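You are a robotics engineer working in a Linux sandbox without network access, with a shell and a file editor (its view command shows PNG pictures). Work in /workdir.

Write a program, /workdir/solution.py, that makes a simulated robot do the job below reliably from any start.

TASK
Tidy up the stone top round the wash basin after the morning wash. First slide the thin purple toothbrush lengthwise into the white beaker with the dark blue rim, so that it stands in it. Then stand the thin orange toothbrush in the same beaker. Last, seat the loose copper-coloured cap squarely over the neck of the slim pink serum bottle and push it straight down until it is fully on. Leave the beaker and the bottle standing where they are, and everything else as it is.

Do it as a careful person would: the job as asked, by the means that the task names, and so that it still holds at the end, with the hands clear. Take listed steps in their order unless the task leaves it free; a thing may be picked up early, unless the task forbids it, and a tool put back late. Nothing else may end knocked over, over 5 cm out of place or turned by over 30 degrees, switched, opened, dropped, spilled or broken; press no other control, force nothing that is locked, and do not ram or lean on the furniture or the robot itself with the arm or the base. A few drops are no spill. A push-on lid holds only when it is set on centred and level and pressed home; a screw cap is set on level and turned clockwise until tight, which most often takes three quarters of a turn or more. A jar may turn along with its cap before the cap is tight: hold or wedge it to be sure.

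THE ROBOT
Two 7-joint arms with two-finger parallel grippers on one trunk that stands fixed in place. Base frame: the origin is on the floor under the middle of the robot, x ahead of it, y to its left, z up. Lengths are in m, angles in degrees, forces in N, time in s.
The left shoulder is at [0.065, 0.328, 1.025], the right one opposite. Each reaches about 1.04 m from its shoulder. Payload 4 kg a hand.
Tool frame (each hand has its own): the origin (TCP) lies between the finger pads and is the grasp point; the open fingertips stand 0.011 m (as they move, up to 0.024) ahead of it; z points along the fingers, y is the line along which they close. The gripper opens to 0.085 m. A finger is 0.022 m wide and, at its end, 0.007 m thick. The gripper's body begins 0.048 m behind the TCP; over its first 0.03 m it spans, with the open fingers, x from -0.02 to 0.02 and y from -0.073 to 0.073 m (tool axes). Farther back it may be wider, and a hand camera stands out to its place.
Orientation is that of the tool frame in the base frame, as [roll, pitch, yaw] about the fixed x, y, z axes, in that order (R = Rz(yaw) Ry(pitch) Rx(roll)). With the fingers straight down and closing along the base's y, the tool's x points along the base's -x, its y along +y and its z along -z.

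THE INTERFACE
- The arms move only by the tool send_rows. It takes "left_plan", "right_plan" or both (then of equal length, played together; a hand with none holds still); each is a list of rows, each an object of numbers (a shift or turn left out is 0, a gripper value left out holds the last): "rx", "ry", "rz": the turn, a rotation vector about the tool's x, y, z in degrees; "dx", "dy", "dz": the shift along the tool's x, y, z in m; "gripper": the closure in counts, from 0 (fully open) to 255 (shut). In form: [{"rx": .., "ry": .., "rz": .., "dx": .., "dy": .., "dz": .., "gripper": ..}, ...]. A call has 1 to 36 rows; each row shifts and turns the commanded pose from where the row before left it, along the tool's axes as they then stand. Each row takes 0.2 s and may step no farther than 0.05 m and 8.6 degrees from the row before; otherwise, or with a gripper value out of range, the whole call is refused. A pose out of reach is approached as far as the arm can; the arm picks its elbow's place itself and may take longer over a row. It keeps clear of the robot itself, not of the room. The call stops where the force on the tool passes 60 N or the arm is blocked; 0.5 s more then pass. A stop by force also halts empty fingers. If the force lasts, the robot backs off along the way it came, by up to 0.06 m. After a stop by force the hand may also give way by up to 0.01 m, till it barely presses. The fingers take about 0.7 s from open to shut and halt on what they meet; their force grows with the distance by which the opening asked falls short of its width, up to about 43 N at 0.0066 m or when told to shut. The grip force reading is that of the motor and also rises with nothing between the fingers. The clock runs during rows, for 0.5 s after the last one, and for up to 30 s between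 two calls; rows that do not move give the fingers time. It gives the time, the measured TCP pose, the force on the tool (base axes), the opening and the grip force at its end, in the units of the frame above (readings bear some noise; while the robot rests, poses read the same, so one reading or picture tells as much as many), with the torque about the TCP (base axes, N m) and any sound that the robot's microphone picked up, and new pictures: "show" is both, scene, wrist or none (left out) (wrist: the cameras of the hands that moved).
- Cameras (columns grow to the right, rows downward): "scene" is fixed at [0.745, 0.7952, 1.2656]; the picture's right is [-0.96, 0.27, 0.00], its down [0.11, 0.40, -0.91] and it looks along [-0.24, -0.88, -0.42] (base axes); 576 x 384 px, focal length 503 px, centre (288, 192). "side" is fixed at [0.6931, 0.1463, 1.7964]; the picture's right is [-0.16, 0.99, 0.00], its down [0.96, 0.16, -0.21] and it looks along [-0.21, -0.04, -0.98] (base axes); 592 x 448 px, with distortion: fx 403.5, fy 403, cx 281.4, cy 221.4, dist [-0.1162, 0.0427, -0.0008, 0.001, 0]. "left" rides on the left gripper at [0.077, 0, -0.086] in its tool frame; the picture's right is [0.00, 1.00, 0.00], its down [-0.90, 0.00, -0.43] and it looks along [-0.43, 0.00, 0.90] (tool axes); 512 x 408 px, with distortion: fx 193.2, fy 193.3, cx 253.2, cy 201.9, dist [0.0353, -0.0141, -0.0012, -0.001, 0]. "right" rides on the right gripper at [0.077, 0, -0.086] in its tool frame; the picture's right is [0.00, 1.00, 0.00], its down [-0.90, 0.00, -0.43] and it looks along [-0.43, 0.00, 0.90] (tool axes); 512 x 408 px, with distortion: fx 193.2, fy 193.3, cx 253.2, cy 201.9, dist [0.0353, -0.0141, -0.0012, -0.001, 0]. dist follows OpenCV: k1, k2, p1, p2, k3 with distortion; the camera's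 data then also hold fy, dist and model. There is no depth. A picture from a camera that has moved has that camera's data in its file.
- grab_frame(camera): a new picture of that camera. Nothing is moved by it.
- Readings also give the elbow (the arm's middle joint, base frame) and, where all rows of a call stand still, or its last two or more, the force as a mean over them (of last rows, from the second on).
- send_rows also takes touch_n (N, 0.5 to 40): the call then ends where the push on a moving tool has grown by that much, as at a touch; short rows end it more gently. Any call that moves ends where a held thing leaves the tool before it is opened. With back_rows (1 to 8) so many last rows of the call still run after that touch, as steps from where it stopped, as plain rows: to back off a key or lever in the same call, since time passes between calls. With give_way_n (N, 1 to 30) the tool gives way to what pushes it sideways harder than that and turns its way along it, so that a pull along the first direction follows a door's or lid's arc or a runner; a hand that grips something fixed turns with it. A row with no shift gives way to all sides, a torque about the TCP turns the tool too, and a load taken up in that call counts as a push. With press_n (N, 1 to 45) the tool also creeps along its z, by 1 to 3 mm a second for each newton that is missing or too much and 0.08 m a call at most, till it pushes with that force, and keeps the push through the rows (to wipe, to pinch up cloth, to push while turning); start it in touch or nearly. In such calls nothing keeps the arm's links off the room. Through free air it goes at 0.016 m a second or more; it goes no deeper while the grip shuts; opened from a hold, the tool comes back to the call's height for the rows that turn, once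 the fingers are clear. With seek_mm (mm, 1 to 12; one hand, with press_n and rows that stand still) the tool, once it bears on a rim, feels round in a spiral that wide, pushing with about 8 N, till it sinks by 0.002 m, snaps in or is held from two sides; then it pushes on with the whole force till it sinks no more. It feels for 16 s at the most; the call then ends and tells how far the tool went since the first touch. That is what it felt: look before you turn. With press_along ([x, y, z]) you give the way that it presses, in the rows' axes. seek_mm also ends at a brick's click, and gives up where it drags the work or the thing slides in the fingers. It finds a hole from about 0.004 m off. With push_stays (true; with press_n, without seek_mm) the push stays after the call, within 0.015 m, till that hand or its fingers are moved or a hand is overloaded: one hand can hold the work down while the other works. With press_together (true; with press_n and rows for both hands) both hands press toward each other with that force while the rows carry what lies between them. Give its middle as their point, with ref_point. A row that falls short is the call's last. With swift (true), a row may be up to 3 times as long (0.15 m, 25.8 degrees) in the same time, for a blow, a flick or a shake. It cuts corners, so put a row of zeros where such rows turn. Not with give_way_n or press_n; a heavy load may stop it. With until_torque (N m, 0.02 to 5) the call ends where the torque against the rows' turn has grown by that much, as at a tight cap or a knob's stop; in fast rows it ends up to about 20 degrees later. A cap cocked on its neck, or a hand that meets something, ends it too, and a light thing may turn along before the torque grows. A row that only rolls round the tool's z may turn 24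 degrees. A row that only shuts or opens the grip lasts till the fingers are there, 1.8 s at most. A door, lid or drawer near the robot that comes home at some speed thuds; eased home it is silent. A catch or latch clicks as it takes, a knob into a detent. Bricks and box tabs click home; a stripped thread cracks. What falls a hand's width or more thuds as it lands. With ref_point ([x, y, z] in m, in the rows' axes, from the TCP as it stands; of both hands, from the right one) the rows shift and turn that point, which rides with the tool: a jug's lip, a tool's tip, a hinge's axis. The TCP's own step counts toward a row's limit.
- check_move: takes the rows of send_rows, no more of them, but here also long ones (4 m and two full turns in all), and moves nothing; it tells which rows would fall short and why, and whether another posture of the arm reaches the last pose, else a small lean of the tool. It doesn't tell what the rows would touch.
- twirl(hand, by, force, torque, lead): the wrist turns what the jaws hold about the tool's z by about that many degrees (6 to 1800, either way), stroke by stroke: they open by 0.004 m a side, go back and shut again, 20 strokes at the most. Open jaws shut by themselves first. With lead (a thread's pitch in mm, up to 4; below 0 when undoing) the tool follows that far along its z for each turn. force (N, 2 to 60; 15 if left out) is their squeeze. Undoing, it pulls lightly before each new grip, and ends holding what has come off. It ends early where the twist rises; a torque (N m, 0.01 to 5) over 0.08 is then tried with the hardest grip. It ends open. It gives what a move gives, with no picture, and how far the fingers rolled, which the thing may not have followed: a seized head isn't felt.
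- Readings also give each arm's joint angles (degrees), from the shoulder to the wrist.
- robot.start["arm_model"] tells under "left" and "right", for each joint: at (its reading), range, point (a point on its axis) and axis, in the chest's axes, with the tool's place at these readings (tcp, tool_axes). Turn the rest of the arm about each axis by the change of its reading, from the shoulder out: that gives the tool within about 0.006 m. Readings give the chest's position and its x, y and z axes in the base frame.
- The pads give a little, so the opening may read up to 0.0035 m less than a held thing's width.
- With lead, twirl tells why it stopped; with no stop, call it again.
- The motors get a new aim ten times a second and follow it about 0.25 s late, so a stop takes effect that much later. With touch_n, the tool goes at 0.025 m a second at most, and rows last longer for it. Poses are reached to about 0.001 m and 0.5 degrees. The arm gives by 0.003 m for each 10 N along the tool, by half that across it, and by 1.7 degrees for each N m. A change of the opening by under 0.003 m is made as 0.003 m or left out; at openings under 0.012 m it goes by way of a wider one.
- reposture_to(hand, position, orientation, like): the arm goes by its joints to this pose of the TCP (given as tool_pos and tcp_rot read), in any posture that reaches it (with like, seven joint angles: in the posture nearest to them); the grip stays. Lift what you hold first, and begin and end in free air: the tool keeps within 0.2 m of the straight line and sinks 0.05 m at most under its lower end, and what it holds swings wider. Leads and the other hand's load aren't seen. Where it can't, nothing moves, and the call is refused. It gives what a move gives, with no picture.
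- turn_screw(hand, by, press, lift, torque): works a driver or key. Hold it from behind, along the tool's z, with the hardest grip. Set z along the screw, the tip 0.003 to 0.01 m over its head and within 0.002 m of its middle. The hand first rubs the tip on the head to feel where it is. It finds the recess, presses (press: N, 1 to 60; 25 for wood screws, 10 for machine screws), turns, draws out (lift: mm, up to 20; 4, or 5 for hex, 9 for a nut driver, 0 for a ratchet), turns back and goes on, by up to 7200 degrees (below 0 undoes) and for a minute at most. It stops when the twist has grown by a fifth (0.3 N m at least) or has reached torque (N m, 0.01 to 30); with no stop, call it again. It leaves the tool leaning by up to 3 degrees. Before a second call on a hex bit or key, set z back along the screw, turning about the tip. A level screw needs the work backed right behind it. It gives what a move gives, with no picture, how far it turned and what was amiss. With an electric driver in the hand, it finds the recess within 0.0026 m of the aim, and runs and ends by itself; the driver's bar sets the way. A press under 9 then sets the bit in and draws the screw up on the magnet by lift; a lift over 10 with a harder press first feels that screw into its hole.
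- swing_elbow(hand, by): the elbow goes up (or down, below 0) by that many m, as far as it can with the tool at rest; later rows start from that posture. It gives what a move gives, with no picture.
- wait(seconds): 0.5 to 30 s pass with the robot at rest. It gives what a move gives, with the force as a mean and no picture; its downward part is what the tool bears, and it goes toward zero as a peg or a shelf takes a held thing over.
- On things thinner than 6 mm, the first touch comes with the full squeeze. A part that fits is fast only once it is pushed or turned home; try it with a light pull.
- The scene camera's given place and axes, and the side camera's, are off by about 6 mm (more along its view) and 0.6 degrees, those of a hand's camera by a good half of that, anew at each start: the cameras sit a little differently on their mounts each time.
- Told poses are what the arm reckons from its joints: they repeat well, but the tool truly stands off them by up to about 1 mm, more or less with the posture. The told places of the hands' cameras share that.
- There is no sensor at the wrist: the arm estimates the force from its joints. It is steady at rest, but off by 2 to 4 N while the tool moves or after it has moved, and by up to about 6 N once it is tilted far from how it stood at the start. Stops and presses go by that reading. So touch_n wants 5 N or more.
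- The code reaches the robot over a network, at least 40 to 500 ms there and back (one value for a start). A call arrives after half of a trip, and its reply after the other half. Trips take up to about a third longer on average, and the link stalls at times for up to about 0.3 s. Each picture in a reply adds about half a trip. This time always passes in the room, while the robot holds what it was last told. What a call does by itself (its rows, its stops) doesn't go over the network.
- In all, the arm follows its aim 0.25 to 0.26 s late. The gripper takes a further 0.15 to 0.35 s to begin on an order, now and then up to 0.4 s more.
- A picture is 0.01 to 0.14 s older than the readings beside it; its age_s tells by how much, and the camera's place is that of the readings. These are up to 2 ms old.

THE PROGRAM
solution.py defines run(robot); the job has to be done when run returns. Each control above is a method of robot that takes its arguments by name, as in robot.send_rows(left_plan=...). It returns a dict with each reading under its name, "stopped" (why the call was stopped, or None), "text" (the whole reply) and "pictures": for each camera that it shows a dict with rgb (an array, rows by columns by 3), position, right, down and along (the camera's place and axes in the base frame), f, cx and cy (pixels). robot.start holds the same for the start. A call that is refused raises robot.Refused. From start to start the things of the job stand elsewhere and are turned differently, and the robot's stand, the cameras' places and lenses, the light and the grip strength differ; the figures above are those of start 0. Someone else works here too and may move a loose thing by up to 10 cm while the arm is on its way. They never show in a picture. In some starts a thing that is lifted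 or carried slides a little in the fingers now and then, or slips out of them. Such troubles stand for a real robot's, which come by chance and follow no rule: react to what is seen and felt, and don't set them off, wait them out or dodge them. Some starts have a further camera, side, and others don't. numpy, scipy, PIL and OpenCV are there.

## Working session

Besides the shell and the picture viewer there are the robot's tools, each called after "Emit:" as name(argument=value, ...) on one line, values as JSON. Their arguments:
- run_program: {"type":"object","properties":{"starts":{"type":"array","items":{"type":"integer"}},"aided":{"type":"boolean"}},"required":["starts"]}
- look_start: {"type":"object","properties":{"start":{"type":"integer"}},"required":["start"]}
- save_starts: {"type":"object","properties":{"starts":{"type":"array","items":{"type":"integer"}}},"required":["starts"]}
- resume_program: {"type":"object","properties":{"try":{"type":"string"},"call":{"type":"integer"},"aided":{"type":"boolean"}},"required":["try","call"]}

Start 0 reads:
t: 0.0
left_tool_pos: [0.3693, 0.2745, 1.1661]
left_tcp_rot: [179.8, 0.0, -180.0]
left_contact_force: [0.0, 0.0, 0.0]
left_wrist_torque: [0.0, 0.0, 0.0]
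left_opening: 0.0851
left_grasp_force: 0.1
left_joint angles: [113.9, -23.4, 71.7, 85.9, 22.7, 101.0, 140.7]
left_elbow: [0.134, 0.474, 1.413]
right_tool_pos: [0.3753, -0.0266, 1.0851]
right_tcp_rot: [180.0, 0.0, 180.0]
right_contact_force: [0.0, 0.0, 0.0]
right_wrist_torque: [0.0, 0.0, 0.0]
right_opening: 0.0851
right_grasp_force: 0.0
right_joint angles: [44.1, 17.2, 0.6, 78.6, -0.2, 84.1, 136.4]
right_elbow: [0.153, -0.2471, 1.4272]
chest position: [0.0, 0.0001, 1.0249]
chest axes: [[1.0, -0.0002, 0.0], [0.0002, 1.0, 0.0], [0.0, 0.0, 1.0]]
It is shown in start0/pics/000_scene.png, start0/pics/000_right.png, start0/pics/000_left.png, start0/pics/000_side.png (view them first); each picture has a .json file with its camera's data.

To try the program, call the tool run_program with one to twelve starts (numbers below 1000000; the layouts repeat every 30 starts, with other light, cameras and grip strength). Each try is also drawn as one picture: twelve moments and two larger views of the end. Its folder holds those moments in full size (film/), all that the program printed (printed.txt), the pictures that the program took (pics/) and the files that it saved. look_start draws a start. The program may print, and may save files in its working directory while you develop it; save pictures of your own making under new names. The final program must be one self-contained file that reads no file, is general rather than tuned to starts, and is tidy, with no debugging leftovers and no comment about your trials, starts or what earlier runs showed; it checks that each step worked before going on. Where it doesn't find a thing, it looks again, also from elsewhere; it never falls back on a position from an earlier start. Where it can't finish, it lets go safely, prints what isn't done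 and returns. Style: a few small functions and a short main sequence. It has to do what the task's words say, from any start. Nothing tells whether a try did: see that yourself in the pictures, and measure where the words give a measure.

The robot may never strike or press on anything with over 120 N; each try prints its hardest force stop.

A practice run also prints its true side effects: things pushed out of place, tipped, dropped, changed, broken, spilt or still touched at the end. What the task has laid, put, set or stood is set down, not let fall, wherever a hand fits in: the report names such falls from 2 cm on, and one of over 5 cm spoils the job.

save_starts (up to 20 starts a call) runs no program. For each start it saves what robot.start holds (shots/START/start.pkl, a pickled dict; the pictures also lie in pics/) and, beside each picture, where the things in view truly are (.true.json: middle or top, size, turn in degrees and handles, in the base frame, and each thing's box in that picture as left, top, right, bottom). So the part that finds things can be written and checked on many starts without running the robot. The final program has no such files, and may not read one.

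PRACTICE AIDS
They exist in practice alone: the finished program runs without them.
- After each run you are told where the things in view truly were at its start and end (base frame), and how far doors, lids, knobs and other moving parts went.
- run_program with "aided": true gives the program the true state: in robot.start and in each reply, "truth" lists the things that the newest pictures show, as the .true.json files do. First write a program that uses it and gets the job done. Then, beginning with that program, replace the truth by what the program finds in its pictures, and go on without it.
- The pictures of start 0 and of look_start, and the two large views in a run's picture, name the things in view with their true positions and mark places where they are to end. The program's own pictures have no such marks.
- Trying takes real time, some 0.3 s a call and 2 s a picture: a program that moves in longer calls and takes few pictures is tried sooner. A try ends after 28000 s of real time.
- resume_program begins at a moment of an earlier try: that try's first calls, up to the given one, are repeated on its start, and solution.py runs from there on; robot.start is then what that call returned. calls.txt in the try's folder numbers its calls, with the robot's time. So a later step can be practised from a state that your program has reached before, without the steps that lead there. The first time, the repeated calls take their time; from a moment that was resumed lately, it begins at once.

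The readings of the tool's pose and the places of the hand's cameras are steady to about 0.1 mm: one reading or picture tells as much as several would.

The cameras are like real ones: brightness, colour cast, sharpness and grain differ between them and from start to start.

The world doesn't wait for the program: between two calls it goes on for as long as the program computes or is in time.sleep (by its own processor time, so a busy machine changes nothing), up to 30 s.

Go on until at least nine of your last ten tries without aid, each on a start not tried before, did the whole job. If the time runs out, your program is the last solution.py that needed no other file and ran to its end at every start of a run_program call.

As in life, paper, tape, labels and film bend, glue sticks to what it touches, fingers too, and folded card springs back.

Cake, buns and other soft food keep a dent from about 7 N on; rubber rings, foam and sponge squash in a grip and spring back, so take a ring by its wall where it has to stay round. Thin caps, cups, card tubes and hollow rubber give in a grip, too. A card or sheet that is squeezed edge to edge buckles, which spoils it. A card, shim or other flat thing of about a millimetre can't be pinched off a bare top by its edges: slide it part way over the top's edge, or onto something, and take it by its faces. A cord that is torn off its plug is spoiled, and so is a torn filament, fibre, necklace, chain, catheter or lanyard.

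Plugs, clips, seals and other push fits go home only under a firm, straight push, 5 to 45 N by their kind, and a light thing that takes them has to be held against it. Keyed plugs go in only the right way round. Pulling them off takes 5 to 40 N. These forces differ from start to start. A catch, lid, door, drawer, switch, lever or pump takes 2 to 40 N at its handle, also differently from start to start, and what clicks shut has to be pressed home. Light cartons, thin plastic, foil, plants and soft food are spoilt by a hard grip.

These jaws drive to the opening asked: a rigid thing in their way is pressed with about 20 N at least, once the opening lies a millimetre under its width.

```bash
cd /workdir; ls -laR . | head -50; cat start0/pics/*.json; nproc; python3 -c "import cv2, scipy, numpy; print(cv2.__version__, scipy.__version__, numpy.__version__)"
```

```text
.:
total 16
drwxr-xr-x  4 agent agent 4096 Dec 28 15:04 .
drwxr-xr-x 22 root  root  4096 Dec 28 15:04 ..
drwxr-xr-x  2 agent agent 4096 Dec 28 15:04 pics
drwxr-xr-x  3 agent agent 4096 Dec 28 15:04 start0

./pics:
total 8
drwxr-xr-x 2 agent agent 4096 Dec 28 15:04 .
drwxr-xr-x 4 agent agent 4096 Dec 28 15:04 ..

./start0:
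total 12
drwxr-xr-x 3 agent agent 4096 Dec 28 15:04 .
drwxr-xr-x 4 agent agent 4096 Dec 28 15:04 ..
drwxr-xr-x 2 agent agent 4096 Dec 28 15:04 pics

./start0/pics:
total 1476
drwxr-xr-x 2 agent agent   4096 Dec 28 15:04 .
drwxr-xr-x 3 agent agent   4096 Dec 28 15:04 ..
-rw-r--r-- 1 agent agent    274 Jan  1  1970 000_left.json
-rw-r--r-- 1 agent agent 336584 Jan  1  1970 000_left.png
-rw-r--r-- 1 agent agent    275 Jan  1  1970 000_right.json
-rw-r--r-- 1 agent agent 282759 Jan  1  1970 000_right.png
-rw-r--r-- 1 agent agent    196 Jan  1  1970 000_scene.json
-rw-r--r-- 1 agent agent 396956 Jan  1  1970 000_scene.png
-rw-r--r-- 1 agent agent    275 Jan  1  1970 000_side.json
-rw-r--r-- 1 agent agent 459077 Jan  1  1970 000_side.png
{"position": [0.2928, 0.2743, 1.2518], "right": [-0.0001, 1.0, 0.0045], "down": [0.9021, -0.0019, 0.4316], "along": [0.4316, 0.004, -0.9021], "f": 193.2, "cx": 253.2, "cy": 201.9, "fy": 193.3, "dist": [0.0353, -0.0141, -0.0012, -0.001, 0], "model": "radial", "age_s": 0.084}{"position": [0.2992, -0.0259, 1.1717], "right": [0.0005, 1.0, 0.0023], "down": [0.9021, -0.0015, 0.4314], "along": [0.4314, 0.0018, -0.9021], "f": 193.2, "cx": 253.2, "cy": 201.9, "fy": 193.3, "dist": [0.0353, -0.0141, -0.0012, -0.001, 0], "model": "radial", "age_s": 0.076}{"position": [0.745, 0.7952, 1.2656], "right": [-0.9642, 0.2652, 0.0], "down": [0.1109, 0.4032, -0.9084], "along": [-0.2409, -0.8759, -0.4181], "f": 502.7, "cx": 288.0, "cy": 192.0, "age_s": 0.09}{"position": [0.6931, 0.1463, 1.7964], "right": [-0.1642, 0.9864, 0.0], "down": [0.9636, 0.1604, -0.2139], "along": [-0.211, -0.0351, -0.9768], "f": 403.5, "cx": 281.4, "cy": 221.4, "fy": 403.0, "dist": [-0.1162, 0.0427, -0.0008, 0.001, 0], "model": "radial", "age_s": 0.078}2
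4.12.0 1.16.1 2.3.5
```

View /workdir/start0/pics/000_scene.png

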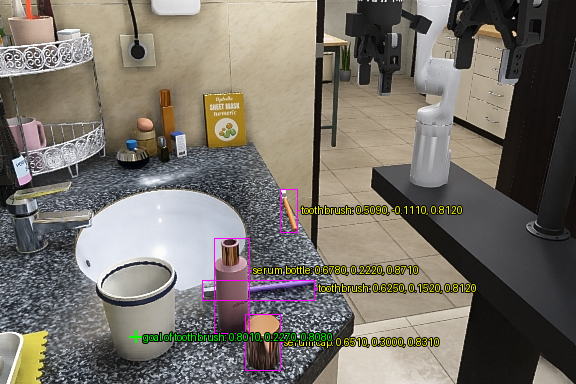

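View /workdir/start0/pics/000_right.png

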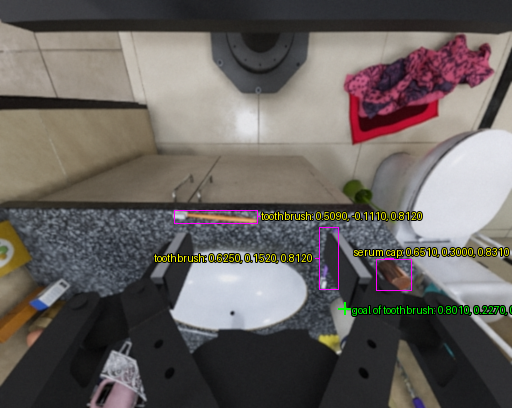

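View /workdir/start0/pics/000_left.png

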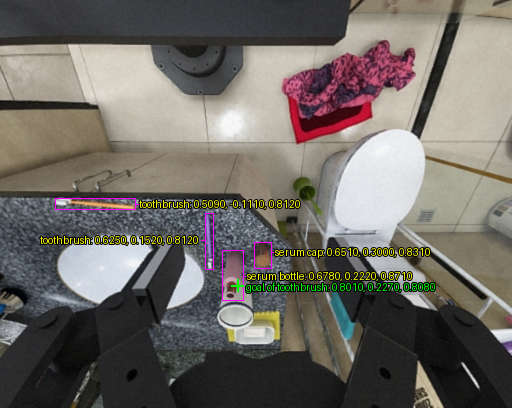

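View /workdir/start0/pics/000_side.png

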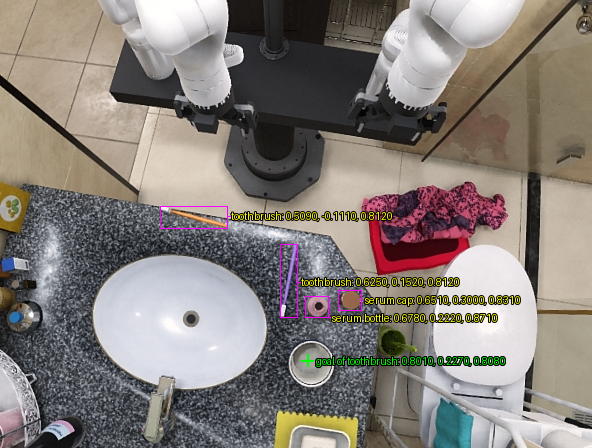

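Emit:
save_starts(starts=[0,1,2,3,4,5,6,7,8,9,10,11,12,13,14,15,16,17,18,19])

```text
shots/0: start.pkl, pics/000_scene.true.json, pics/000_right.true.json, pics/000_left.true.json, pics/000_side.true.json
shots/1: start.pkl, pics/000_scene.true.json, pics/000_right.true.json, pics/000_left.true.json, pics/000_side.true.json
shots/2: start.pkl, pics/000_scene.true.json, pics/000_right.true.json, pics/000_left.true.json, pics/000_side.true.json
shots/3: start.pkl, pics/000_scene.true.json, pics/000_right.true.json, pics/000_left.true.json, pics/000_side.true.json
shots/4: start.pkl, pics/000_scene.true.json, pics/000_right.true.json, pics/000_left.true.json, pics/000_side.true.json
shots/5: start.pkl, pics/000_scene.true.json, pics/000_right.true.json, pics/000_left.true.json, pics/000_side.true.json
shots/6: start.pkl, pics/000_scene.true.json, pics/000_right.true.json, pics/000_left.true.json, pics/000_side.true.json
shots/7: start.pkl, pics/000_scene.true.json, pics/000_right.true.json, pics/000_left.true.json, pics/000_side.true.json
shots/8: start.pkl, pics/000_scene.true.json, pics/000_right.true.json, pics/000_left.true.json, pics/000_side.true.json
shots/9: start.pkl, pics/000_scene.true.json, pics/000_right.true.json, pics/000_left.true.json, pics/000_side.true.json
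shots/10: start.pkl, pics/000_scene.true.json, pics/000_right.true.json, pics/000_left.true.json, pics/000_side.true.json
shots/11: start.pkl, pics/000_scene.true.json, pics/000_right.true.json, pics/000_left.true.json, pics/000_side.true.json
shots/12: start.pkl, pics/000_scene.true.json, pics/000_right.true.json, pics/000_left.true.json, pics/000_side.true.json
shots/13: start.pkl, pics/000_scene.true.json, pics/000_right.true.json, pics/000_left.true.json, pics/000_side.true.json
shots/14: start.pkl, pics/000_scene.true.json, pics/000_right.true.json, pics/000_left.true.json, pics/000_side.true.json
shots/15: start.pkl, pics/000_scene.true.json, pics/000_right.true.json, pics/000_left.true.json, pics/000_side.true.json
shots/16: start.pkl, pics/000_scene.true.json, pics/000_right.true.json, pics/000_left.true.json, pics/000_side.true.json
shots/17: start.pkl, pics/000_scene.true.json, pics/000_right.true.json, pics/000_left.true.json, pics/000_side.true.json
shots/18: start.pkl, pics/000_scene.true.json, pics/000_right.true.json, pics/000_left.true.json, pics/000_side.true.json
shots/19: start.pkl, pics/000_scene.true.json, pics/000_right.true.json, pics/000_left.true.json, pics/000_side.true.json
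```

```bash
cd /workdir; ls -R shots | head -40; cat shots/0/pics/*scene*.true.json
```

```text
shots:
0
1
10
11
12
13
14
15
16
17
18
19
2
3
4
5
6
7
8
9

shots/0:
pics
start.pkl

shots/0/pics:
000_left.json
000_left.png
000_left.true.json
000_right.json
000_right.png
000_right.true.json
000_scene.json
000_scene.png
000_scene.true.json
000_side.json
000_side.png
000_side.true.json

{"time_s": 0.0, "things": [{"name": "toothbrush", "centre": [0.625, 0.152, 0.812], "size": [0.18, 0.011, 0.016], "yaw": -2.0, "tilt": 0, "foot_top_z": [0.804, 0.82], "box": [202, 280, 314, 300]}, {"name": "white beaker", "top": [0.801, 0.227, 0.808], "size": [0.055, 0.055], "yaw": -81.0}, {"name": "toothbrush", "centre": [0.509, -0.111, 0.812], "size": [0.18, 0.011, 0.016], "yaw": -96.0, "tilt": 0, "foot_top_z": [0.804, 0.82], "box": [280, 189, 297, 232]}, {"name": "serum bottle", "centre": [0.678, 0.222, 0.871], "size": [0.044, 0.044, 0.135], "yaw": -158.0, "tilt": 0, "foot_top_z": [0.804, 0.939], "box": [214, 238, 249, 333]}, {"name": "serum cap", "centre": [0.651, 0.3, 0.831], "size": [0.044, 0.044, 0.055], "yaw": -90.0, "tilt": 0, "foot_top_z": [0.804, 0.859], "box": [245, 314, 280, 370]}]}
```

```bash
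cd /workdir; cat > summ.py <<'E'
import json,pickle,glob,sys,os
for s in sorted(int(x) for x in os.listdir('shots')):
    st=pickle.load(open(f'shots/{s}/start.pkl','rb'))
    seen={}
    for f in glob.glob(f'shots/{s}/pics/*.true.json'):
        for t in json.load(open(f))['things']:
            seen[(t['name'],str(t.get('centre',t.get('top'))))]=t
    print(s,list(st['pictures']),st['left_tool_pos'],st['right_tool_pos'],st['chest position'], st['pictures']['scene']['position'])
    for k,t in sorted(seen.items()):
        print('    ',{a:b for a,b in t.items() if a!='box'})
E
python3 summ.py; python3 -c "
import pickle
st=pickle.load(open('shots/0/start.pkl','rb'))
for k,v in st.items():
    if k!='pictures': print(k,v)
print({k:v for k,v in st['pictures']['left'].items() if k!='rgb'})"
```

```text
0 ['scene', 'right', 'left', 'side'] [0.3693, 0.2745, 1.1661] [0.3753, -0.0266, 1.0851] [0.0, 0.0001, 1.0249] [0.745  0.7952 1.2656]
     {'name': 'serum bottle', 'centre': [0.678, 0.222, 0.871], 'size': [0.044, 0.044, 0.135], 'yaw': -158.0, 'tilt': 0, 'foot_top_z': [0.804, 0.939]}
     {'name': 'serum cap', 'centre': [0.651, 0.3, 0.831], 'size': [0.044, 0.044, 0.055], 'yaw': -90.0, 'tilt': 0, 'foot_top_z': [0.804, 0.859]}
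     {'name': 'toothbrush', 'centre': [0.509, -0.111, 0.812], 'size': [0.18, 0.011, 0.016], 'yaw': -96.0, 'tilt': 0, 'foot_top_z': [0.804, 0.82]}
     {'name': 'toothbrush', 'centre': [0.625, 0.152, 0.812], 'size': [0.18, 0.011, 0.016], 'yaw': -2.0, 'tilt': 0, 'foot_top_z': [0.804, 0.82]}
     {'name': 'white beaker', 'top': [0.801, 0.227, 0.808], 'size': [0.055, 0.055], 'yaw': -81.0}
1 ['scene', 'right', 'left', 'side'] [0.3936, 0.2376, 1.1409] [0.3566, -0.1199, 1.1691] [-0.0, -0.0001, 1.0247] [0.7966 0.7676 1.2926]
     {'name': 'serum bottle', 'centre': [0.758, 0.125, 0.871], 'size': [0.044, 0.044, 0.135], 'yaw': 165.0, 'tilt': 0, 'foot_top_z': [0.804, 0.939]}
     {'name': 'serum cap', 'centre': [0.667, 0.25, 0.831], 'size': [0.044, 0.044, 0.055], 'yaw': -90.0, 'tilt': 0, 'foot_top_z': [0.804, 0.859]}
     {'name': 'toothbrush', 'centre': [0.54, -0.014, 0.812], 'size': [0.18, 0.011, 0.016], 'yaw': -58.0, 'tilt': 0, 'foot_top_z': [0.804, 0.82]}
     {'name': 'toothbrush', 'centre': [0.597, -0.382, 0.812], 'size': [0.18, 0.011, 0.016], 'yaw': -84.0, 'tilt': 0, 'foot_top_z': [0.804, 0.82]}
     {'name': 'white beaker', 'top': [0.788, 0.286, 0.808], 'size': [0.055, 0.055], 'yaw': -64.0}
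2 ['scene', 'right', 'left', 'side'] [0.3335, 0.5146, 1.0868] [0.3756, 0.0222, 1.0499] [0.0, 0.0001, 1.0249] [-0.2052  0.9454  1.2196]
     {'name': 'serum bottle', 'centre': [0.417, 0.607, 0.871], 'size': [0.044, 0.044, 0.135], 'yaw': -23.0, 'tilt': 0, 'foot_top_z': [0.804, 0.939]}
     {'name': 'serum cap', 'centre': [0.368, 0.678, 0.831], 'size': [0.044, 0.044, 0.055], 'yaw': -45.0, 'tilt': 0, 'foot_top_z': [0.804, 0.859]}
     {'name': 'toothbrush', 'centre': [0.452, 0.435, 0.812], 'size': [0.18, 0.011, 0.016], 'yaw': -47.0, 'tilt': 0, 'foot_top_z': [0.804, 0.82]}
     {'name': 'toothbrush', 'centre': [0.561, 0.274, 0.812], 'size': [0.18, 0.011, 0.016], 'yaw': 133.0, 'tilt': 0, 'foot_top_z': [0.804, 0.82]}
     {'name': 'toothbrush beaker', 'centre': [0.493, 0.784, 0.857], 'size': [0.096, 0.091, 0.105], 'yaw': 165.0, 'tilt': 0, 'foot_top_z': [0.804, 0.909]}
     {'name': 'white beaker', 'top': [0.493, 0.784, 0.808], 'size': [0.055, 0.055], 'yaw': 165.0}
3 ['scene', 'right', 'left', 'side'] [0.4218, 0.1838, 1.1222] [0.4271, -0.1696, 1.1117] [-0.0, -0.0002, 1.0249] [0.2583 0.7286 1.136 ]
     {'name': 'serum bottle', 'centre': [0.834, 0.144, 0.871], 'size': [0.044, 0.044, 0.135], 'yaw': -85.0, 'tilt': 0, 'foot_top_z': [0.804, 0.939]}
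     {'name': 'serum cap', 'centre': [0.69, 0.284, 0.831], 'size': [0.044, 0.044, 0.055], 'yaw': -90.0, 'tilt': 0, 'foot_top_z': [0.804, 0.859]}
     {'name': 'toothbrush', 'centre': [0.526, -0.289, 0.812], 'size': [0.18, 0.011, 0.016], 'yaw': -113.0, 'tilt': 0, 'foot_top_z': [0.804, 0.82]}
     {'name': 'toothbrush', 'centre': [0.568, -0.03, 0.812], 'size': [0.18, 0.011, 0.016], 'yaw': -63.0, 'tilt': 0, 'foot_top_z': [0.804, 0.82]}
     {'name': 'toothbrush beaker', 'centre': [0.672, 0.182, 0.857], 'size': [0.096, 0.091, 0.105], 'yaw': -135.0, 'tilt': 0, 'foot_top_z': [0.804, 0.909]}
     {'name': 'white beaker', 'top': [0.672, 0.182, 0.808], 'size': [0.055, 0.055], 'yaw': -135.0}
4 ['scene', 'right', 'left', 'side'] [0.4735, 0.2665, 1.0785] [0.4301, -0.1639, 1.1324] [0.0001, -0.0, 1.0248] [0.6512 0.7438 1.2528]
     {'name': 'serum bottle', 'centre': [0.708, 0.234, 0.871], 'size': [0.044, 0.044, 0.135], 'yaw': 72.0, 'tilt': 0, 'foot_top_z': [0.804, 0.939]}
     {'name': 'serum cap', 'centre': [0.69, 0.17, 0.831], 'size': [0.044, 0.044, 0.055], 'yaw': -90.0, 'tilt': 0, 'foot_top_z': [0.804, 0.859]}
     {'name': 'toothbrush', 'centre': [0.535, 0.054, 0.812], 'size': [0.18, 0.011, 0.016], 'yaw': 83.0, 'tilt': 0, 'foot_top_z': [0.804, 0.82]}
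     {'name': 'toothbrush', 'centre': [0.621, -0.503, 0.812], 'size': [0.18, 0.011, 0.016], 'yaw': -98.0, 'tilt': 0, 'foot_top_z': [0.804, 0.82]}
     {'name': 'toothbrush beaker', 'centre': [0.848, 0.203, 0.857], 'size': [0.096, 0.091, 0.105], 'yaw': 121.0, 'tilt': 0, 'foot_top_z': [0.804, 0.909]}
     {'name': 'white beaker', 'top': [0.848, 0.203, 0.808], 'size': [0.055, 0.055], 'yaw': 121.0}
5 ['scene', 'right', 'left', 'side'] [0.4119, 0.4724, 1.0964] [0.3761, 0.005, 1.1004] [0.0001, 0.0, 1.0247] [ 0.7423 -0.9247  1.3433]
     {'name': 'serum bottle', 'centre': [0.505, 0.564, 0.871], 'size': [0.044, 0.044, 0.135], 'yaw': -103.0, 'tilt': 0, 'foot_top_z': [0.804, 0.939]}
     {'name': 'serum cap', 'centre': [0.423, 0.623, 0.831], 'size': [0.044, 0.044, 0.055], 'yaw': -45.0, 'tilt': 0, 'foot_top_z': [0.804, 0.859]}
     {'name': 'toothbrush', 'centre': [0.363, 0.437, 0.812], 'size': [0.18, 0.011, 0.016], 'yaw': 124.0, 'tilt': 0, 'foot_top_z': [0.804, 0.82]}
     {'name': 'toothbrush', 'centre': [0.711, 0.077, 0.812], 'size': [0.18, 0.011, 0.016], 'yaw': -49.0, 'tilt': 0, 'foot_top_z': [0.804, 0.82]}
     {'name': 'toothbrush beaker', 'centre': [0.47, 0.732, 0.857], 'size': [0.096, 0.091, 0.105], 'yaw': -48.0, 'tilt': 0, 'foot_top_z': [0.804, 0.909]}
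     {'name': 'white beaker', 'top': [0.47, 0.732, 0.808], 'size': [0.055, 0.055], 'yaw': -48.0}
6 ['scene', 'right', 'left', 'side'] [0.4762, 0.2631, 1.0858] [0.45, -0.0973, 1.0721] [0.0001, -0.0001, 1.0246] [0.1353 0.9836 1.4067]
     {'name': 'serum bottle', 'centre': [0.668, 0.259, 0.871], 'size': [0.044, 0.044, 0.135], 'yaw': -32.0, 'tilt': 0, 'foot_top_z': [0.804, 0.939]}
     {'name': 'serum cap', 'centre': [0.69, 0.171, 0.831], 'size': [0.044, 0.044, 0.055], 'yaw': -90.0, 'tilt': 0, 'foot_top_z': [0.804, 0.859]}
     {'name': 'toothbrush', 'centre': [0.563, 0.057, 0.812], 'size': [0.18, 0.011, 0.016], 'yaw': 60.0, 'tilt': 0, 'foot_top_z': [0.804, 0.82]}
     {'name': 'toothbrush', 'centre': [0.593, -0.414, 0.812], 'size': [0.18, 0.011, 0.016], 'yaw': -23.0, 'tilt': 0, 'foot_top_z': [0.804, 0.82]}
     {'name': 'white beaker', 'top': [0.871, 0.114, 0.808], 'size': [0.055, 0.055], 'yaw': 86.0}
7 ['scene', 'right', 'left', 'side'] [0.4094, 0.2085, 1.1681] [0.3736, -0.3352, 1.1291] [0.0001, 0.0003, 1.0248] [0.2413 0.6856 1.2797]
     {'name': 'serum bottle', 'centre': [0.863, 0.044, 0.871], 'size': [0.044, 0.044, 0.135], 'yaw': 161.0, 'tilt': 0, 'foot_top_z': [0.804, 0.939]}
     {'name': 'serum cap', 'centre': [0.666, 0.2, 0.831], 'size': [0.044, 0.044, 0.055], 'yaw': -90.0, 'tilt': 0, 'foot_top_z': [0.804, 0.859]}
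     {'name': 'toothbrush', 'centre': [0.518, -0.348, 0.812], 'size': [0.18, 0.011, 0.016], 'yaw': -79.0, 'tilt': 0, 'foot_top_z': [0.804, 0.82]}
     {'name': 'toothbrush', 'centre': [0.571, -0.052, 0.812], 'size': [0.18, 0.011, 0.016], 'yaw': -104.0, 'tilt': 0, 'foot_top_z': [0.804, 0.82]}
     {'name': 'white beaker', 'top': [0.858, 0.201, 0.808], 'size': [0.055, 0.055], 'yaw': -167.0}
8 ['scene', 'right', 'left', 'side'] [0.4041, 0.2192, 1.1144] [0.453, -0.0754, 1.0943] [-0.0, -0.0, 1.0249] [0.1    1.1356 1.1871]
     {'name': 'serum bottle', 'centre': [0.717, 0.35, 0.871], 'size': [0.044, 0.044, 0.135], 'yaw': 141.0, 'tilt': 0, 'foot_top_z': [0.804, 0.939]}
     {'name': 'serum cap', 'centre': [0.69, 0.252, 0.831], 'size': [0.044, 0.044, 0.055], 'yaw': -90.0, 'tilt': 0, 'foot_top_z': [0.804, 0.859]}
     {'name': 'toothbrush', 'centre': [0.533, -0.122, 0.812], 'size': [0.18, 0.011, 0.016], 'yaw': -104.0, 'tilt': 0, 'foot_top_z': [0.804, 0.82]}
     {'name': 'toothbrush', 'centre': [0.623, -0.351, 0.812], 'size': [0.18, 0.011, 0.016], 'yaw': -8.0, 'tilt': 0, 'foot_top_z': [0.804, 0.82]}
     {'name': 'white beaker', 'top': [0.791, 0.161, 0.808], 'size': [0.055, 0.055], 'yaw': -164.0}
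9 ['scene', 'right', 'left', 'side'] [0.4474, 0.6051, 1.0995] [0.3715, 0.0579, 1.1612] [-0.0002, -0.0002, 1.0249] [0.0815 1.0239 1.1468]
     {'name': 'serum bottle', 'centre': [0.448, 0.56, 0.871], 'size': [0.044, 0.044, 0.135], 'yaw': 66.0, 'tilt': 0, 'foot_top_z': [0.804, 0.939]}
     {'name': 'serum cap', 'centre': [0.42, 0.626, 0.831], 'size': [0.044, 0.044, 0.055], 'yaw': -45.0, 'tilt': 0, 'foot_top_z': [0.804, 0.859]}
     {'name': 'soap bar', 'centre': [0.677, 0.854, 0.824], 'size': [0.078, 0.05, 0.024], 'yaw': -45.0, 'tilt': 0, 'foot_top_z': [0.812, 0.836]}
     {'name': 'soap dish', 'centre': [0.677, 0.854, 0.825], 'size': [0.135, 0.095, 0.034], 'yaw': -45.0, 'tilt': 0, 'foot_top_z': [0.808, 0.842]}
     {'name': 'toothbrush', 'centre': [0.401, 0.433, 0.812], 'size': [0.18, 0.011, 0.016], 'yaw': 171.0, 'tilt': 0, 'foot_top_z': [0.804, 0.82]}
     {'name': 'toothbrush', 'centre': [0.69, 0.166, 0.812], 'size': [0.18, 0.011, 0.016], 'yaw': 93.0, 'tilt': 0, 'foot_top_z': [0.804, 0.82]}
     {'name': 'toothbrush beaker', 'centre': [0.523, 0.665, 0.857], 'size': [0.096, 0.091, 0.105], 'yaw': 50.0, 'tilt': 0, 'foot_top_z': [0.804, 0.909]}
     {'name': 'white beaker', 'top': [0.523, 0.665, 0.808], 'size': [0.055, 0.055], 'yaw': 50.0}
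10 ['scene', 'right', 'left', 'side'] [0.4304, 0.3335, 1.1626] [0.3633, -0.1001, 1.1424] [-0.0001, 0.0, 1.0249] [ 0.1494 -0.6392  1.2928]
     {'name': 'serum bottle', 'centre': [0.715, 0.188, 0.871], 'size': [0.044, 0.044, 0.135], 'yaw': 101.0, 'tilt': 0, 'foot_top_z': [0.804, 0.939]}
     {'name': 'serum cap', 'centre': [0.69, 0.29, 0.831], 'size': [0.044, 0.044, 0.055], 'yaw': -90.0, 'tilt': 0, 'foot_top_z': [0.804, 0.859]}
     {'name': 'toothbrush', 'centre': [0.529, 0.13, 0.812], 'size': [0.18, 0.011, 0.016], 'yaw': 69.0, 'tilt': 0, 'foot_top_z': [0.804, 0.82]}
     {'name': 'toothbrush', 'centre': [0.558, -0.222, 0.812], 'size': [0.18, 0.011, 0.016], 'yaw': 81.0, 'tilt': 0, 'foot_top_z': [0.804, 0.82]}
     {'name': 'white beaker', 'top': [0.891, 0.134, 0.808], 'size': [0.055, 0.055], 'yaw': -83.0}
11 ['scene', 'right', 'left', 'side'] [0.418, 0.1911, 1.1252] [0.4391, -0.1345, 1.131] [-0.0, 0.0001, 1.0249] [0.1621 0.7067 1.1654]
     {'name': 'serum bottle', 'centre': [0.768, 0.1, 0.871], 'size': [0.044, 0.044, 0.135], 'yaw': 66.0, 'tilt': 0, 'foot_top_z': [0.804, 0.939]}
     {'name': 'serum cap', 'centre': [0.69, 0.168, 0.831], 'size': [0.044, 0.044, 0.055], 'yaw': -90.0, 'tilt': 0, 'foot_top_z': [0.804, 0.859]}
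     {'name': 'toothbrush', 'centre': [0.517, -0.134, 0.812], 'size': [0.18, 0.011, 0.016], 'yaw': 93.0, 'tilt': 0, 'foot_top_z': [0.804, 0.82]}
     {'name': 'toothbrush', 'centre': [0.591, -0.277, 0.812], 'size': [0.18, 0.011, 0.016], 'yaw': -100.0, 'tilt': 0, 'foot_top_z': [0.804, 0.82]}
     {'name': 'toothbrush beaker', 'centre': [0.704, 0.259, 0.857], 'size': [0.096, 0.091, 0.105], 'yaw': 3.0, 'tilt': 0, 'foot_top_z': [0.804, 0.909]}
     {'name': 'white beaker', 'top': [0.704, 0.259, 0.808], 'size': [0.055, 0.055], 'yaw': 3.0}
12 ['scene', 'right', 'left', 'side'] [0.4517, 0.6017, 1.0776] [0.3723, 0.0534, 1.0501] [0.0, -0.0, 1.0247] [-0.2363  0.8775  1.1495]
     {'name': 'basin tap lever', 'centre': [0.828, 0.64, 0.9], 'handles': [[0.787, 0.599, 0.918]], 'moves': 'turns', 'axis': [-0.71, 0.71, 0.0], 'pivot': [0.845, 0.657, 0.884], 'now': -0.0, 'shut_open': [0.0, 25.0]}
     {'name': 'serum bottle', 'centre': [0.425, 0.654, 0.871], 'size': [0.044, 0.044, 0.135], 'yaw': -138.0, 'tilt': 0, 'foot_top_z': [0.804, 0.939]}
     {'name': 'serum cap', 'centre': [0.368, 0.679, 0.831], 'size': [0.044, 0.044, 0.055], 'yaw': -45.0, 'tilt': 0, 'foot_top_z': [0.804, 0.859]}
     {'name': 'soap bar', 'centre': [0.625, 0.906, 0.824], 'size': [0.078, 0.05, 0.024], 'yaw': -45.0, 'tilt': 0, 'foot_top_z': [0.812, 0.836]}
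     {'name': 'soap dish', 'centre': [0.625, 0.906, 0.825], 'size': [0.135, 0.095, 0.034], 'yaw': -45.0, 'tilt': 0, 'foot_top_z': [0.808, 0.842]}
     {'name': 'toothbrush', 'centre': [0.333, 0.518, 0.812], 'size': [0.18, 0.011, 0.016], 'yaw': -81.0, 'tilt': 0, 'foot_top_z': [0.804, 0.82]}
     {'name': 'toothbrush', 'centre': [0.647, 0.237, 0.812], 'size': [0.18, 0.011, 0.016], 'yaw': -34.0, 'tilt': 0, 'foot_top_z': [0.804, 0.82]}
     {'name': 'toothbrush beaker', 'centre': [0.501, 0.786, 0.857], 'size': [0.096, 0.091, 0.105], 'yaw': 127.0, 'tilt': 0, 'foot_top_z': [0.804, 0.909]}
     {'name': 'white beaker', 'top': [0.501, 0.786, 0.808], 'size': [0.055, 0.055], 'yaw': 127.0}
13 ['scene', 'right', 'left', 'side'] [0.3447, 0.1514, 1.1627] [0.4156, -0.1969, 1.1216] [-0.0001, 0.0, 1.0248] [0.4332 0.7248 1.1431]
     {'name': 'serum bottle', 'centre': [0.821, 0.198, 0.871], 'size': [0.044, 0.044, 0.135], 'yaw': 61.0, 'tilt': 0, 'foot_top_z': [0.804, 0.939]}
     {'name': 'toothbrush', 'centre': [0.572, 0.091, 0.812], 'size': [0.18, 0.011, 0.016], 'yaw': -165.0, 'tilt': 0, 'foot_top_z': [0.804, 0.82]}
     {'name': 'toothbrush', 'centre': [0.573, -0.526, 0.812], 'size': [0.18, 0.011, 0.016], 'yaw': 49.0, 'tilt': 0, 'foot_top_z': [0.804, 0.82]}
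     {'name': 'white beaker', 'top': [0.82, 0.108, 0.808], 'size': [0.055, 0.055], 'yaw': -90.0}
14 ['scene', 'right', 'left', 'side'] [0.4517, 0.3023, 1.1008] [0.4419, -0.1269, 1.1294] [-0.0, -0.0001, 1.0248] [0.8049 0.728  1.3296]
     {'name': 'serum bottle', 'centre': [0.81, 0.148, 0.871], 'size': [0.044, 0.044, 0.135], 'yaw': 117.0, 'tilt': 0, 'foot_top_z': [0.804, 0.939]}
     {'name': 'serum cap', 'centre': [0.69, 0.287, 0.831], 'size': [0.044, 0.044, 0.055], 'yaw': -90.0, 'tilt': 0, 'foot_top_z': [0.804, 0.859]}
     {'name': 'toothbrush', 'centre': [0.538, -0.208, 0.812], 'size': [0.18, 0.011, 0.016], 'yaw': 63.0, 'tilt': 0, 'foot_top_z': [0.804, 0.82]}
     {'name': 'toothbrush', 'centre': [0.619, 0.133, 0.812], 'size': [0.18, 0.011, 0.016], 'yaw': 89.0, 'tilt': 0, 'foot_top_z': [0.804, 0.82]}
     {'name': 'toothbrush beaker', 'centre': [0.787, 0.249, 0.857], 'size': [0.096, 0.091, 0.105], 'yaw': -161.0, 'tilt': 0, 'foot_top_z': [0.804, 0.909]}
     {'name': 'white beaker', 'top': [0.787, 0.249, 0.808], 'size': [0.055, 0.055], 'yaw': -161.0}
15 ['scene', 'right', 'left', 'side'] [0.4107, 0.2069, 1.0851] [0.4449, -0.116, 1.1022] [-0.0, -0.0001, 1.0247] [0.3471 0.732  1.1384]
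     {'name': 'serum bottle', 'centre': [0.72, 0.114, 0.871], 'size': [0.044, 0.044, 0.135], 'yaw': -90.0, 'tilt': 0, 'foot_top_z': [0.804, 0.939]}
     {'name': 'serum cap', 'centre': [0.74, 0.214, 0.831], 'size': [0.044, 0.044, 0.055], 'yaw': -90.0, 'tilt': 0, 'foot_top_z': [0.804, 0.859]}
     {'name': 'toothbrush', 'centre': [0.609, 0.087, 0.812], 'size': [0.18, 0.011, 0.016], 'yaw': -41.0, 'tilt': 0, 'foot_top_z': [0.804, 0.82]}
     {'name': 'toothbrush', 'centre': [0.641, -0.296, 0.812], 'size': [0.18, 0.011, 0.016], 'yaw': -59.0, 'tilt': 0, 'foot_top_z': [0.804, 0.82]}
     {'name': 'white beaker', 'top': [0.91, 0.205, 0.808], 'size': [0.055, 0.055], 'yaw': -154.0}
16 ['scene', 'right', 'left', 'side'] [0.3618, 0.2839, 1.171] [0.4459, -0.1108, 1.082] [0.0, -0.0001, 1.0248] [0.5441 0.9047 1.2143]
     {'name': 'serum bottle', 'centre': [0.709, 0.211, 0.871], 'size': [0.044, 0.044, 0.135], 'yaw': 103.0, 'tilt': 0, 'foot_top_z': [0.804, 0.939]}
     {'name': 'toothbrush', 'centre': [0.536, 0.222, 0.812], 'size': [0.18, 0.011, 0.016], 'yaw': 71.0, 'tilt': 0, 'foot_top_z': [0.804, 0.82]}
     {'name': 'toothbrush', 'centre': [0.557, -0.358, 0.812], 'size': [0.18, 0.011, 0.016], 'yaw': -140.0, 'tilt': 0, 'foot_top_z': [0.804, 0.82]}
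     {'name': 'white beaker', 'top': [0.803, 0.365, 0.808], 'size': [0.055, 0.055], 'yaw': -157.0}
17 ['scene', 'right', 'left', 'side'] [0.3626, 0.4048, 1.1663] [0.3729, 0.0491, 1.0983] [0.0, 0.0, 1.0247] [-0.2386  1.2283  1.5025]
     {'name': 'serum bottle', 'centre': [0.526, 0.595, 0.871], 'size': [0.044, 0.044, 0.135], 'yaw': 14.0, 'tilt': 0, 'foot_top_z': [0.804, 0.939]}
     {'name': 'serum cap', 'centre': [0.361, 0.643, 0.831], 'size': [0.044, 0.044, 0.055], 'yaw': -45.0, 'tilt': 0, 'foot_top_z': [0.804, 0.859]}
     {'name': 'toothbrush', 'centre': [0.548, 0.296, 0.812], 'size': [0.18, 0.011, 0.016], 'yaw': -61.0, 'tilt': 0, 'foot_top_z': [0.804, 0.82]}
     {'name': 'toothbrush', 'centre': [0.757, 0.172, 0.812], 'size': [0.18, 0.011, 0.016], 'yaw': 25.0, 'tilt': 0, 'foot_top_z': [0.804, 0.82]}
     {'name': 'white beaker', 'top': [0.447, 0.75, 0.808], 'size': [0.055, 0.055], 'yaw': 43.0}
18 ['scene', 'right', 'left', 'side'] [0.4108, 0.2067, 1.1274] [0.3553, -0.1232, 1.1629] [0.0, -0.0001, 1.0248] [0.431  0.7715 1.233 ]
     {'name': 'serum bottle', 'centre': [0.733, 0.146, 0.871], 'size': [0.044, 0.044, 0.135], 'yaw': 89.0, 'tilt': 0, 'foot_top_z': [0.804, 0.939]}
     {'name': 'serum cap', 'centre': [0.695, 0.3, 0.831], 'size': [0.044, 0.044, 0.055], 'yaw': -90.0, 'tilt': 0, 'foot_top_z': [0.804, 0.859]}
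     {'name': 'toothbrush', 'centre': [0.6, -0.025, 0.812], 'size': [0.18, 0.011, 0.016], 'yaw': 143.0, 'tilt': 0, 'foot_top_z': [0.804, 0.82]}
     {'name': 'toothbrush', 'centre': [0.624, -0.182, 0.812], 'size': [0.18, 0.011, 0.016], 'yaw': 118.0, 'tilt': 0, 'foot_top_z': [0.804, 0.82]}
     {'name': 'white beaker', 'top': [0.862, 0.204, 0.808], 'size': [0.055, 0.055], 'yaw': -103.0}
19 ['scene', 'right', 'left', 'side'] [0.4102, 0.2084, 1.1488] [0.3697, -0.0682, 1.1295] [-0.0001, -0.0001, 1.0247] [0.7243 0.7719 1.2424]
     {'name': 'serum bottle', 'centre': [0.728, 0.282, 0.871], 'size': [0.044, 0.044, 0.135], 'yaw': -74.0, 'tilt': 0, 'foot_top_z': [0.804, 0.939]}
     {'name': 'serum cap', 'centre': [0.658, 0.25, 0.831], 'size': [0.044, 0.044, 0.055], 'yaw': -90.0, 'tilt': 0, 'foot_top_z': [0.804, 0.859]}
     {'name': 'toothbrush', 'centre': [0.565, 0.007, 0.812], 'size': [0.18, 0.011, 0.016], 'yaw': -178.0, 'tilt': 0, 'foot_top_z': [0.804, 0.82]}
     {'name': 'toothbrush', 'centre': [0.592, -0.418, 0.812], 'size': [0.18, 0.011, 0.016], 'yaw': 136.0, 'tilt': 0, 'foot_top_z': [0.804, 0.82]}
     {'name': 'white beaker', 'top': [0.834, 0.239, 0.808], 'size': [0.055, 0.055], 'yaw': 72.0}
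stopped None
text t: 0.0
left_tool_pos: [0.3693, 0.2745, 1.1661]
left_tcp_rot: [179.8, 0.0, -180.0]
left_contact_force: [0.0, 0.0, 0.0]
left_wrist_torque: [0.0, 0.0, 0.0]
left_opening: 0.0851
left_grasp_force: 0.1
left_joint angles: [113.9, -23.4, 71.7, 85.9, 22.7, 101.0, 140.7]
left_elbow: [0.134, 0.474, 1.413]
right_tool_pos: [0.3753, -0.0266, 1.0851]
right_tcp_rot: [180.0, 0.0, 180.0]
right_contact_force: [0.0, 0.0, 0.0]
right_wrist_torque: [0.0, 0.0, 0.0]
right_opening: 0.0851
right_grasp_force: 0.0
right_joint angles: [44.1, 17.2, 0.6, 78.6, -0.2, 84.1, 136.4]
right_elbow: [0.153, -0.2471, 1.4272]
chest position: [0.0, 0.0001, 1.0249]
chest axes: [[1.0, -0.0002, 0.0], [0.0002, 1.0, 0.0], [0.0, 0.0, 1.0]]
t 0.0
left_tool_pos [0.3693, 0.2745, 1.1661]
left_tcp_rot [179.8, 0.0, -180.0]
left_contact_force [0.0, 0.0, 0.0]
left_wrist_torque [0.0, 0.0, 0.0]
left_opening 0.0851
left_grasp_force 0.1
left_joint angles [113.9, -23.4, 71.7, 85.9, 22.7, 101.0, 140.7]
left_elbow [0.134, 0.474, 1.413]
right_tool_pos [0.3753, -0.0266, 1.0851]
right_tcp_rot [180.0, 0.0, 180.0]
right_contact_force [0.0, 0.0, 0.0]
right_wrist_torque [0.0, 0.0, 0.0]
right_opening 0.0851
right_grasp_force 0.0
right_joint angles [44.1, 17.2, 0.6, 78.6, -0.2, 84.1, 136.4]
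right_elbow [0.153, -0.2471, 1.4272]
chest position [0.0, 0.0001, 1.0249]
chest axes [[1.0, -0.0002, 0.0], [0.0002, 1.0, 0.0], [0.0, 0.0, 1.0]]
arm_model {'left': {'at': [113.93, -23.37, 71.67, 85.9, 22.7, 101.03, 140.71], 'range': [[-175.0, 175.0], [-126.0, 126.0], [-175.0, 175.0], [2.0, 145.0], [-175.0, 175.0], [-117.0, 117.0], [-175.0, 175.0]], 'point': [[0.06, 0.33, -0.1284], [0.0649, 0.3278, 0.0], [0.1046, 0.4015, 0.1931], [0.1344, 0.4735, 0.3886], [0.2887, 0.3398, 0.4307], [0.3691, 0.2738, 0.4508], [0.3691, 0.2741, 0.2833]], 'axis': [[0.0, 0.0, -1.0], [0.914, -0.4056, 0.0], [0.1609, 0.3626, 0.9179], [0.6409, 0.6689, -0.3766], [0.7601, -0.6214, 0.1901], [0.6325, 0.7745, 0.0024], [0.0005, 0.0027, -1.0]], 'slides': [False, False, False, False, False, False, False], 'tcp': [0.3692, 0.2745, 0.1413], 'tool_axes': [[-1.0, -0.001, -0.0005], [-0.001, 1.0, 0.0027], [0.0005, 0.0027, -1.0]]}, 'right': {'at': [44.13, 17.23, 0.55, 78.6, -0.16, 84.14, 136.43], 'range': [[-175.0, 175.0], [-126.0, 126.0], [-175.0, 175.0], [2.0, 145.0], [-175.0, 175.0], [-117.0, 117.0], [-175.0, 175.0]], 'point': [[0.06, -0.33, -0.1284], [0.0637, -0.3339, 0.0], [0.1129, -0.295, 0.2009], [0.1532, -0.247, 0.4019], [0.299, -0.0995, 0.3807], [0.3752, -0.0267, 0.3699], [0.3752, -0.0265, 0.2025]], 'axis': [[0.0, 0.0, 1.0], [-0.6963, 0.7177, 0.0], [-0.2126, -0.2062, -0.9551], [-0.6897, 0.7241, -0.0029], [-0.7206, -0.6859, 0.1015], [-0.6895, 0.7243, 0.0], [-0.0004, -0.0004, 1.0]], 'slides': [False, False, False, False, False, False, False], 'tcp': [0.3752, -0.0264, 0.0604], 'tool_axes': [[-1.0, -0.0003, -0.0004], [-0.0003, 1.0, 0.0004], [0.0004, 0.0004, -1.0]]}}
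{'position': array([0.2928, 0.2743, 1.2518]), 'right': array([-1.0e-04,  1.0e+00,  4.5e-03]), 'down': array([ 0.9021, -0.0019,  0.4316]), 'along': array([ 0.4316,  0.004 , -0.9021]), 'f': 193.2, 'cx': 253.2, 'cy': 201.9, 'fy': 193.3, 'dist': array([ 0.0353, -0.0141, -0.0012, -0.001 ,  0.    ]), 'model': 'radial', 'age_s': 0.084}
```

```bash
cd /workdir; mkdir -p tmp; cat > mont.py <<'E'
import sys,cv2,numpy as np
def mont(files,out,cols=3,scale=1.0,labels=None):
    ims=[cv2.imread(f) if isinstance(f,str) else f for f in files]
    ims=[cv2.resize(i,None,fx=scale,fy=scale,interpolation=cv2.INTER_CUBIC if scale>1 else cv2.INTER_AREA) for i in ims]
    h=max(i.shape[0] for i in ims);w=max(i.shape[1] for i in ims)
    rows=(len(ims)+cols-1)//cols
    M=np.zeros((rows*h,cols*w,3),np.uint8)
    for k,i in enumerate(ims):
        M[k//cols*h:k//cols*h+i.shape[0],k%cols*w:k%cols*w+i.shape[1]]=i
        if labels: cv2.putText(M,str(labels[k]),(k%cols*w+4,k//cols*h+16),0,0.55,(0,255,0),2)
    cv2.imwrite(out,M)
if __name__=='__main__':
    mont(sys.argv[4:],sys.argv[1],int(sys.argv[2]),float(sys.argv[3]),[f[-26:] for f in sys.argv[4:]])
E
python3 mont.py tmp/a.png 3 1 shots/{1,2,3,4,5,6,7,8,9}/pics/000_side.png
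python3 mont.py tmp/b.png 3 1 shots/{1,2,3,4,5,6,7,8,9}/pics/000_scene.png
```

```text
(no output)
```

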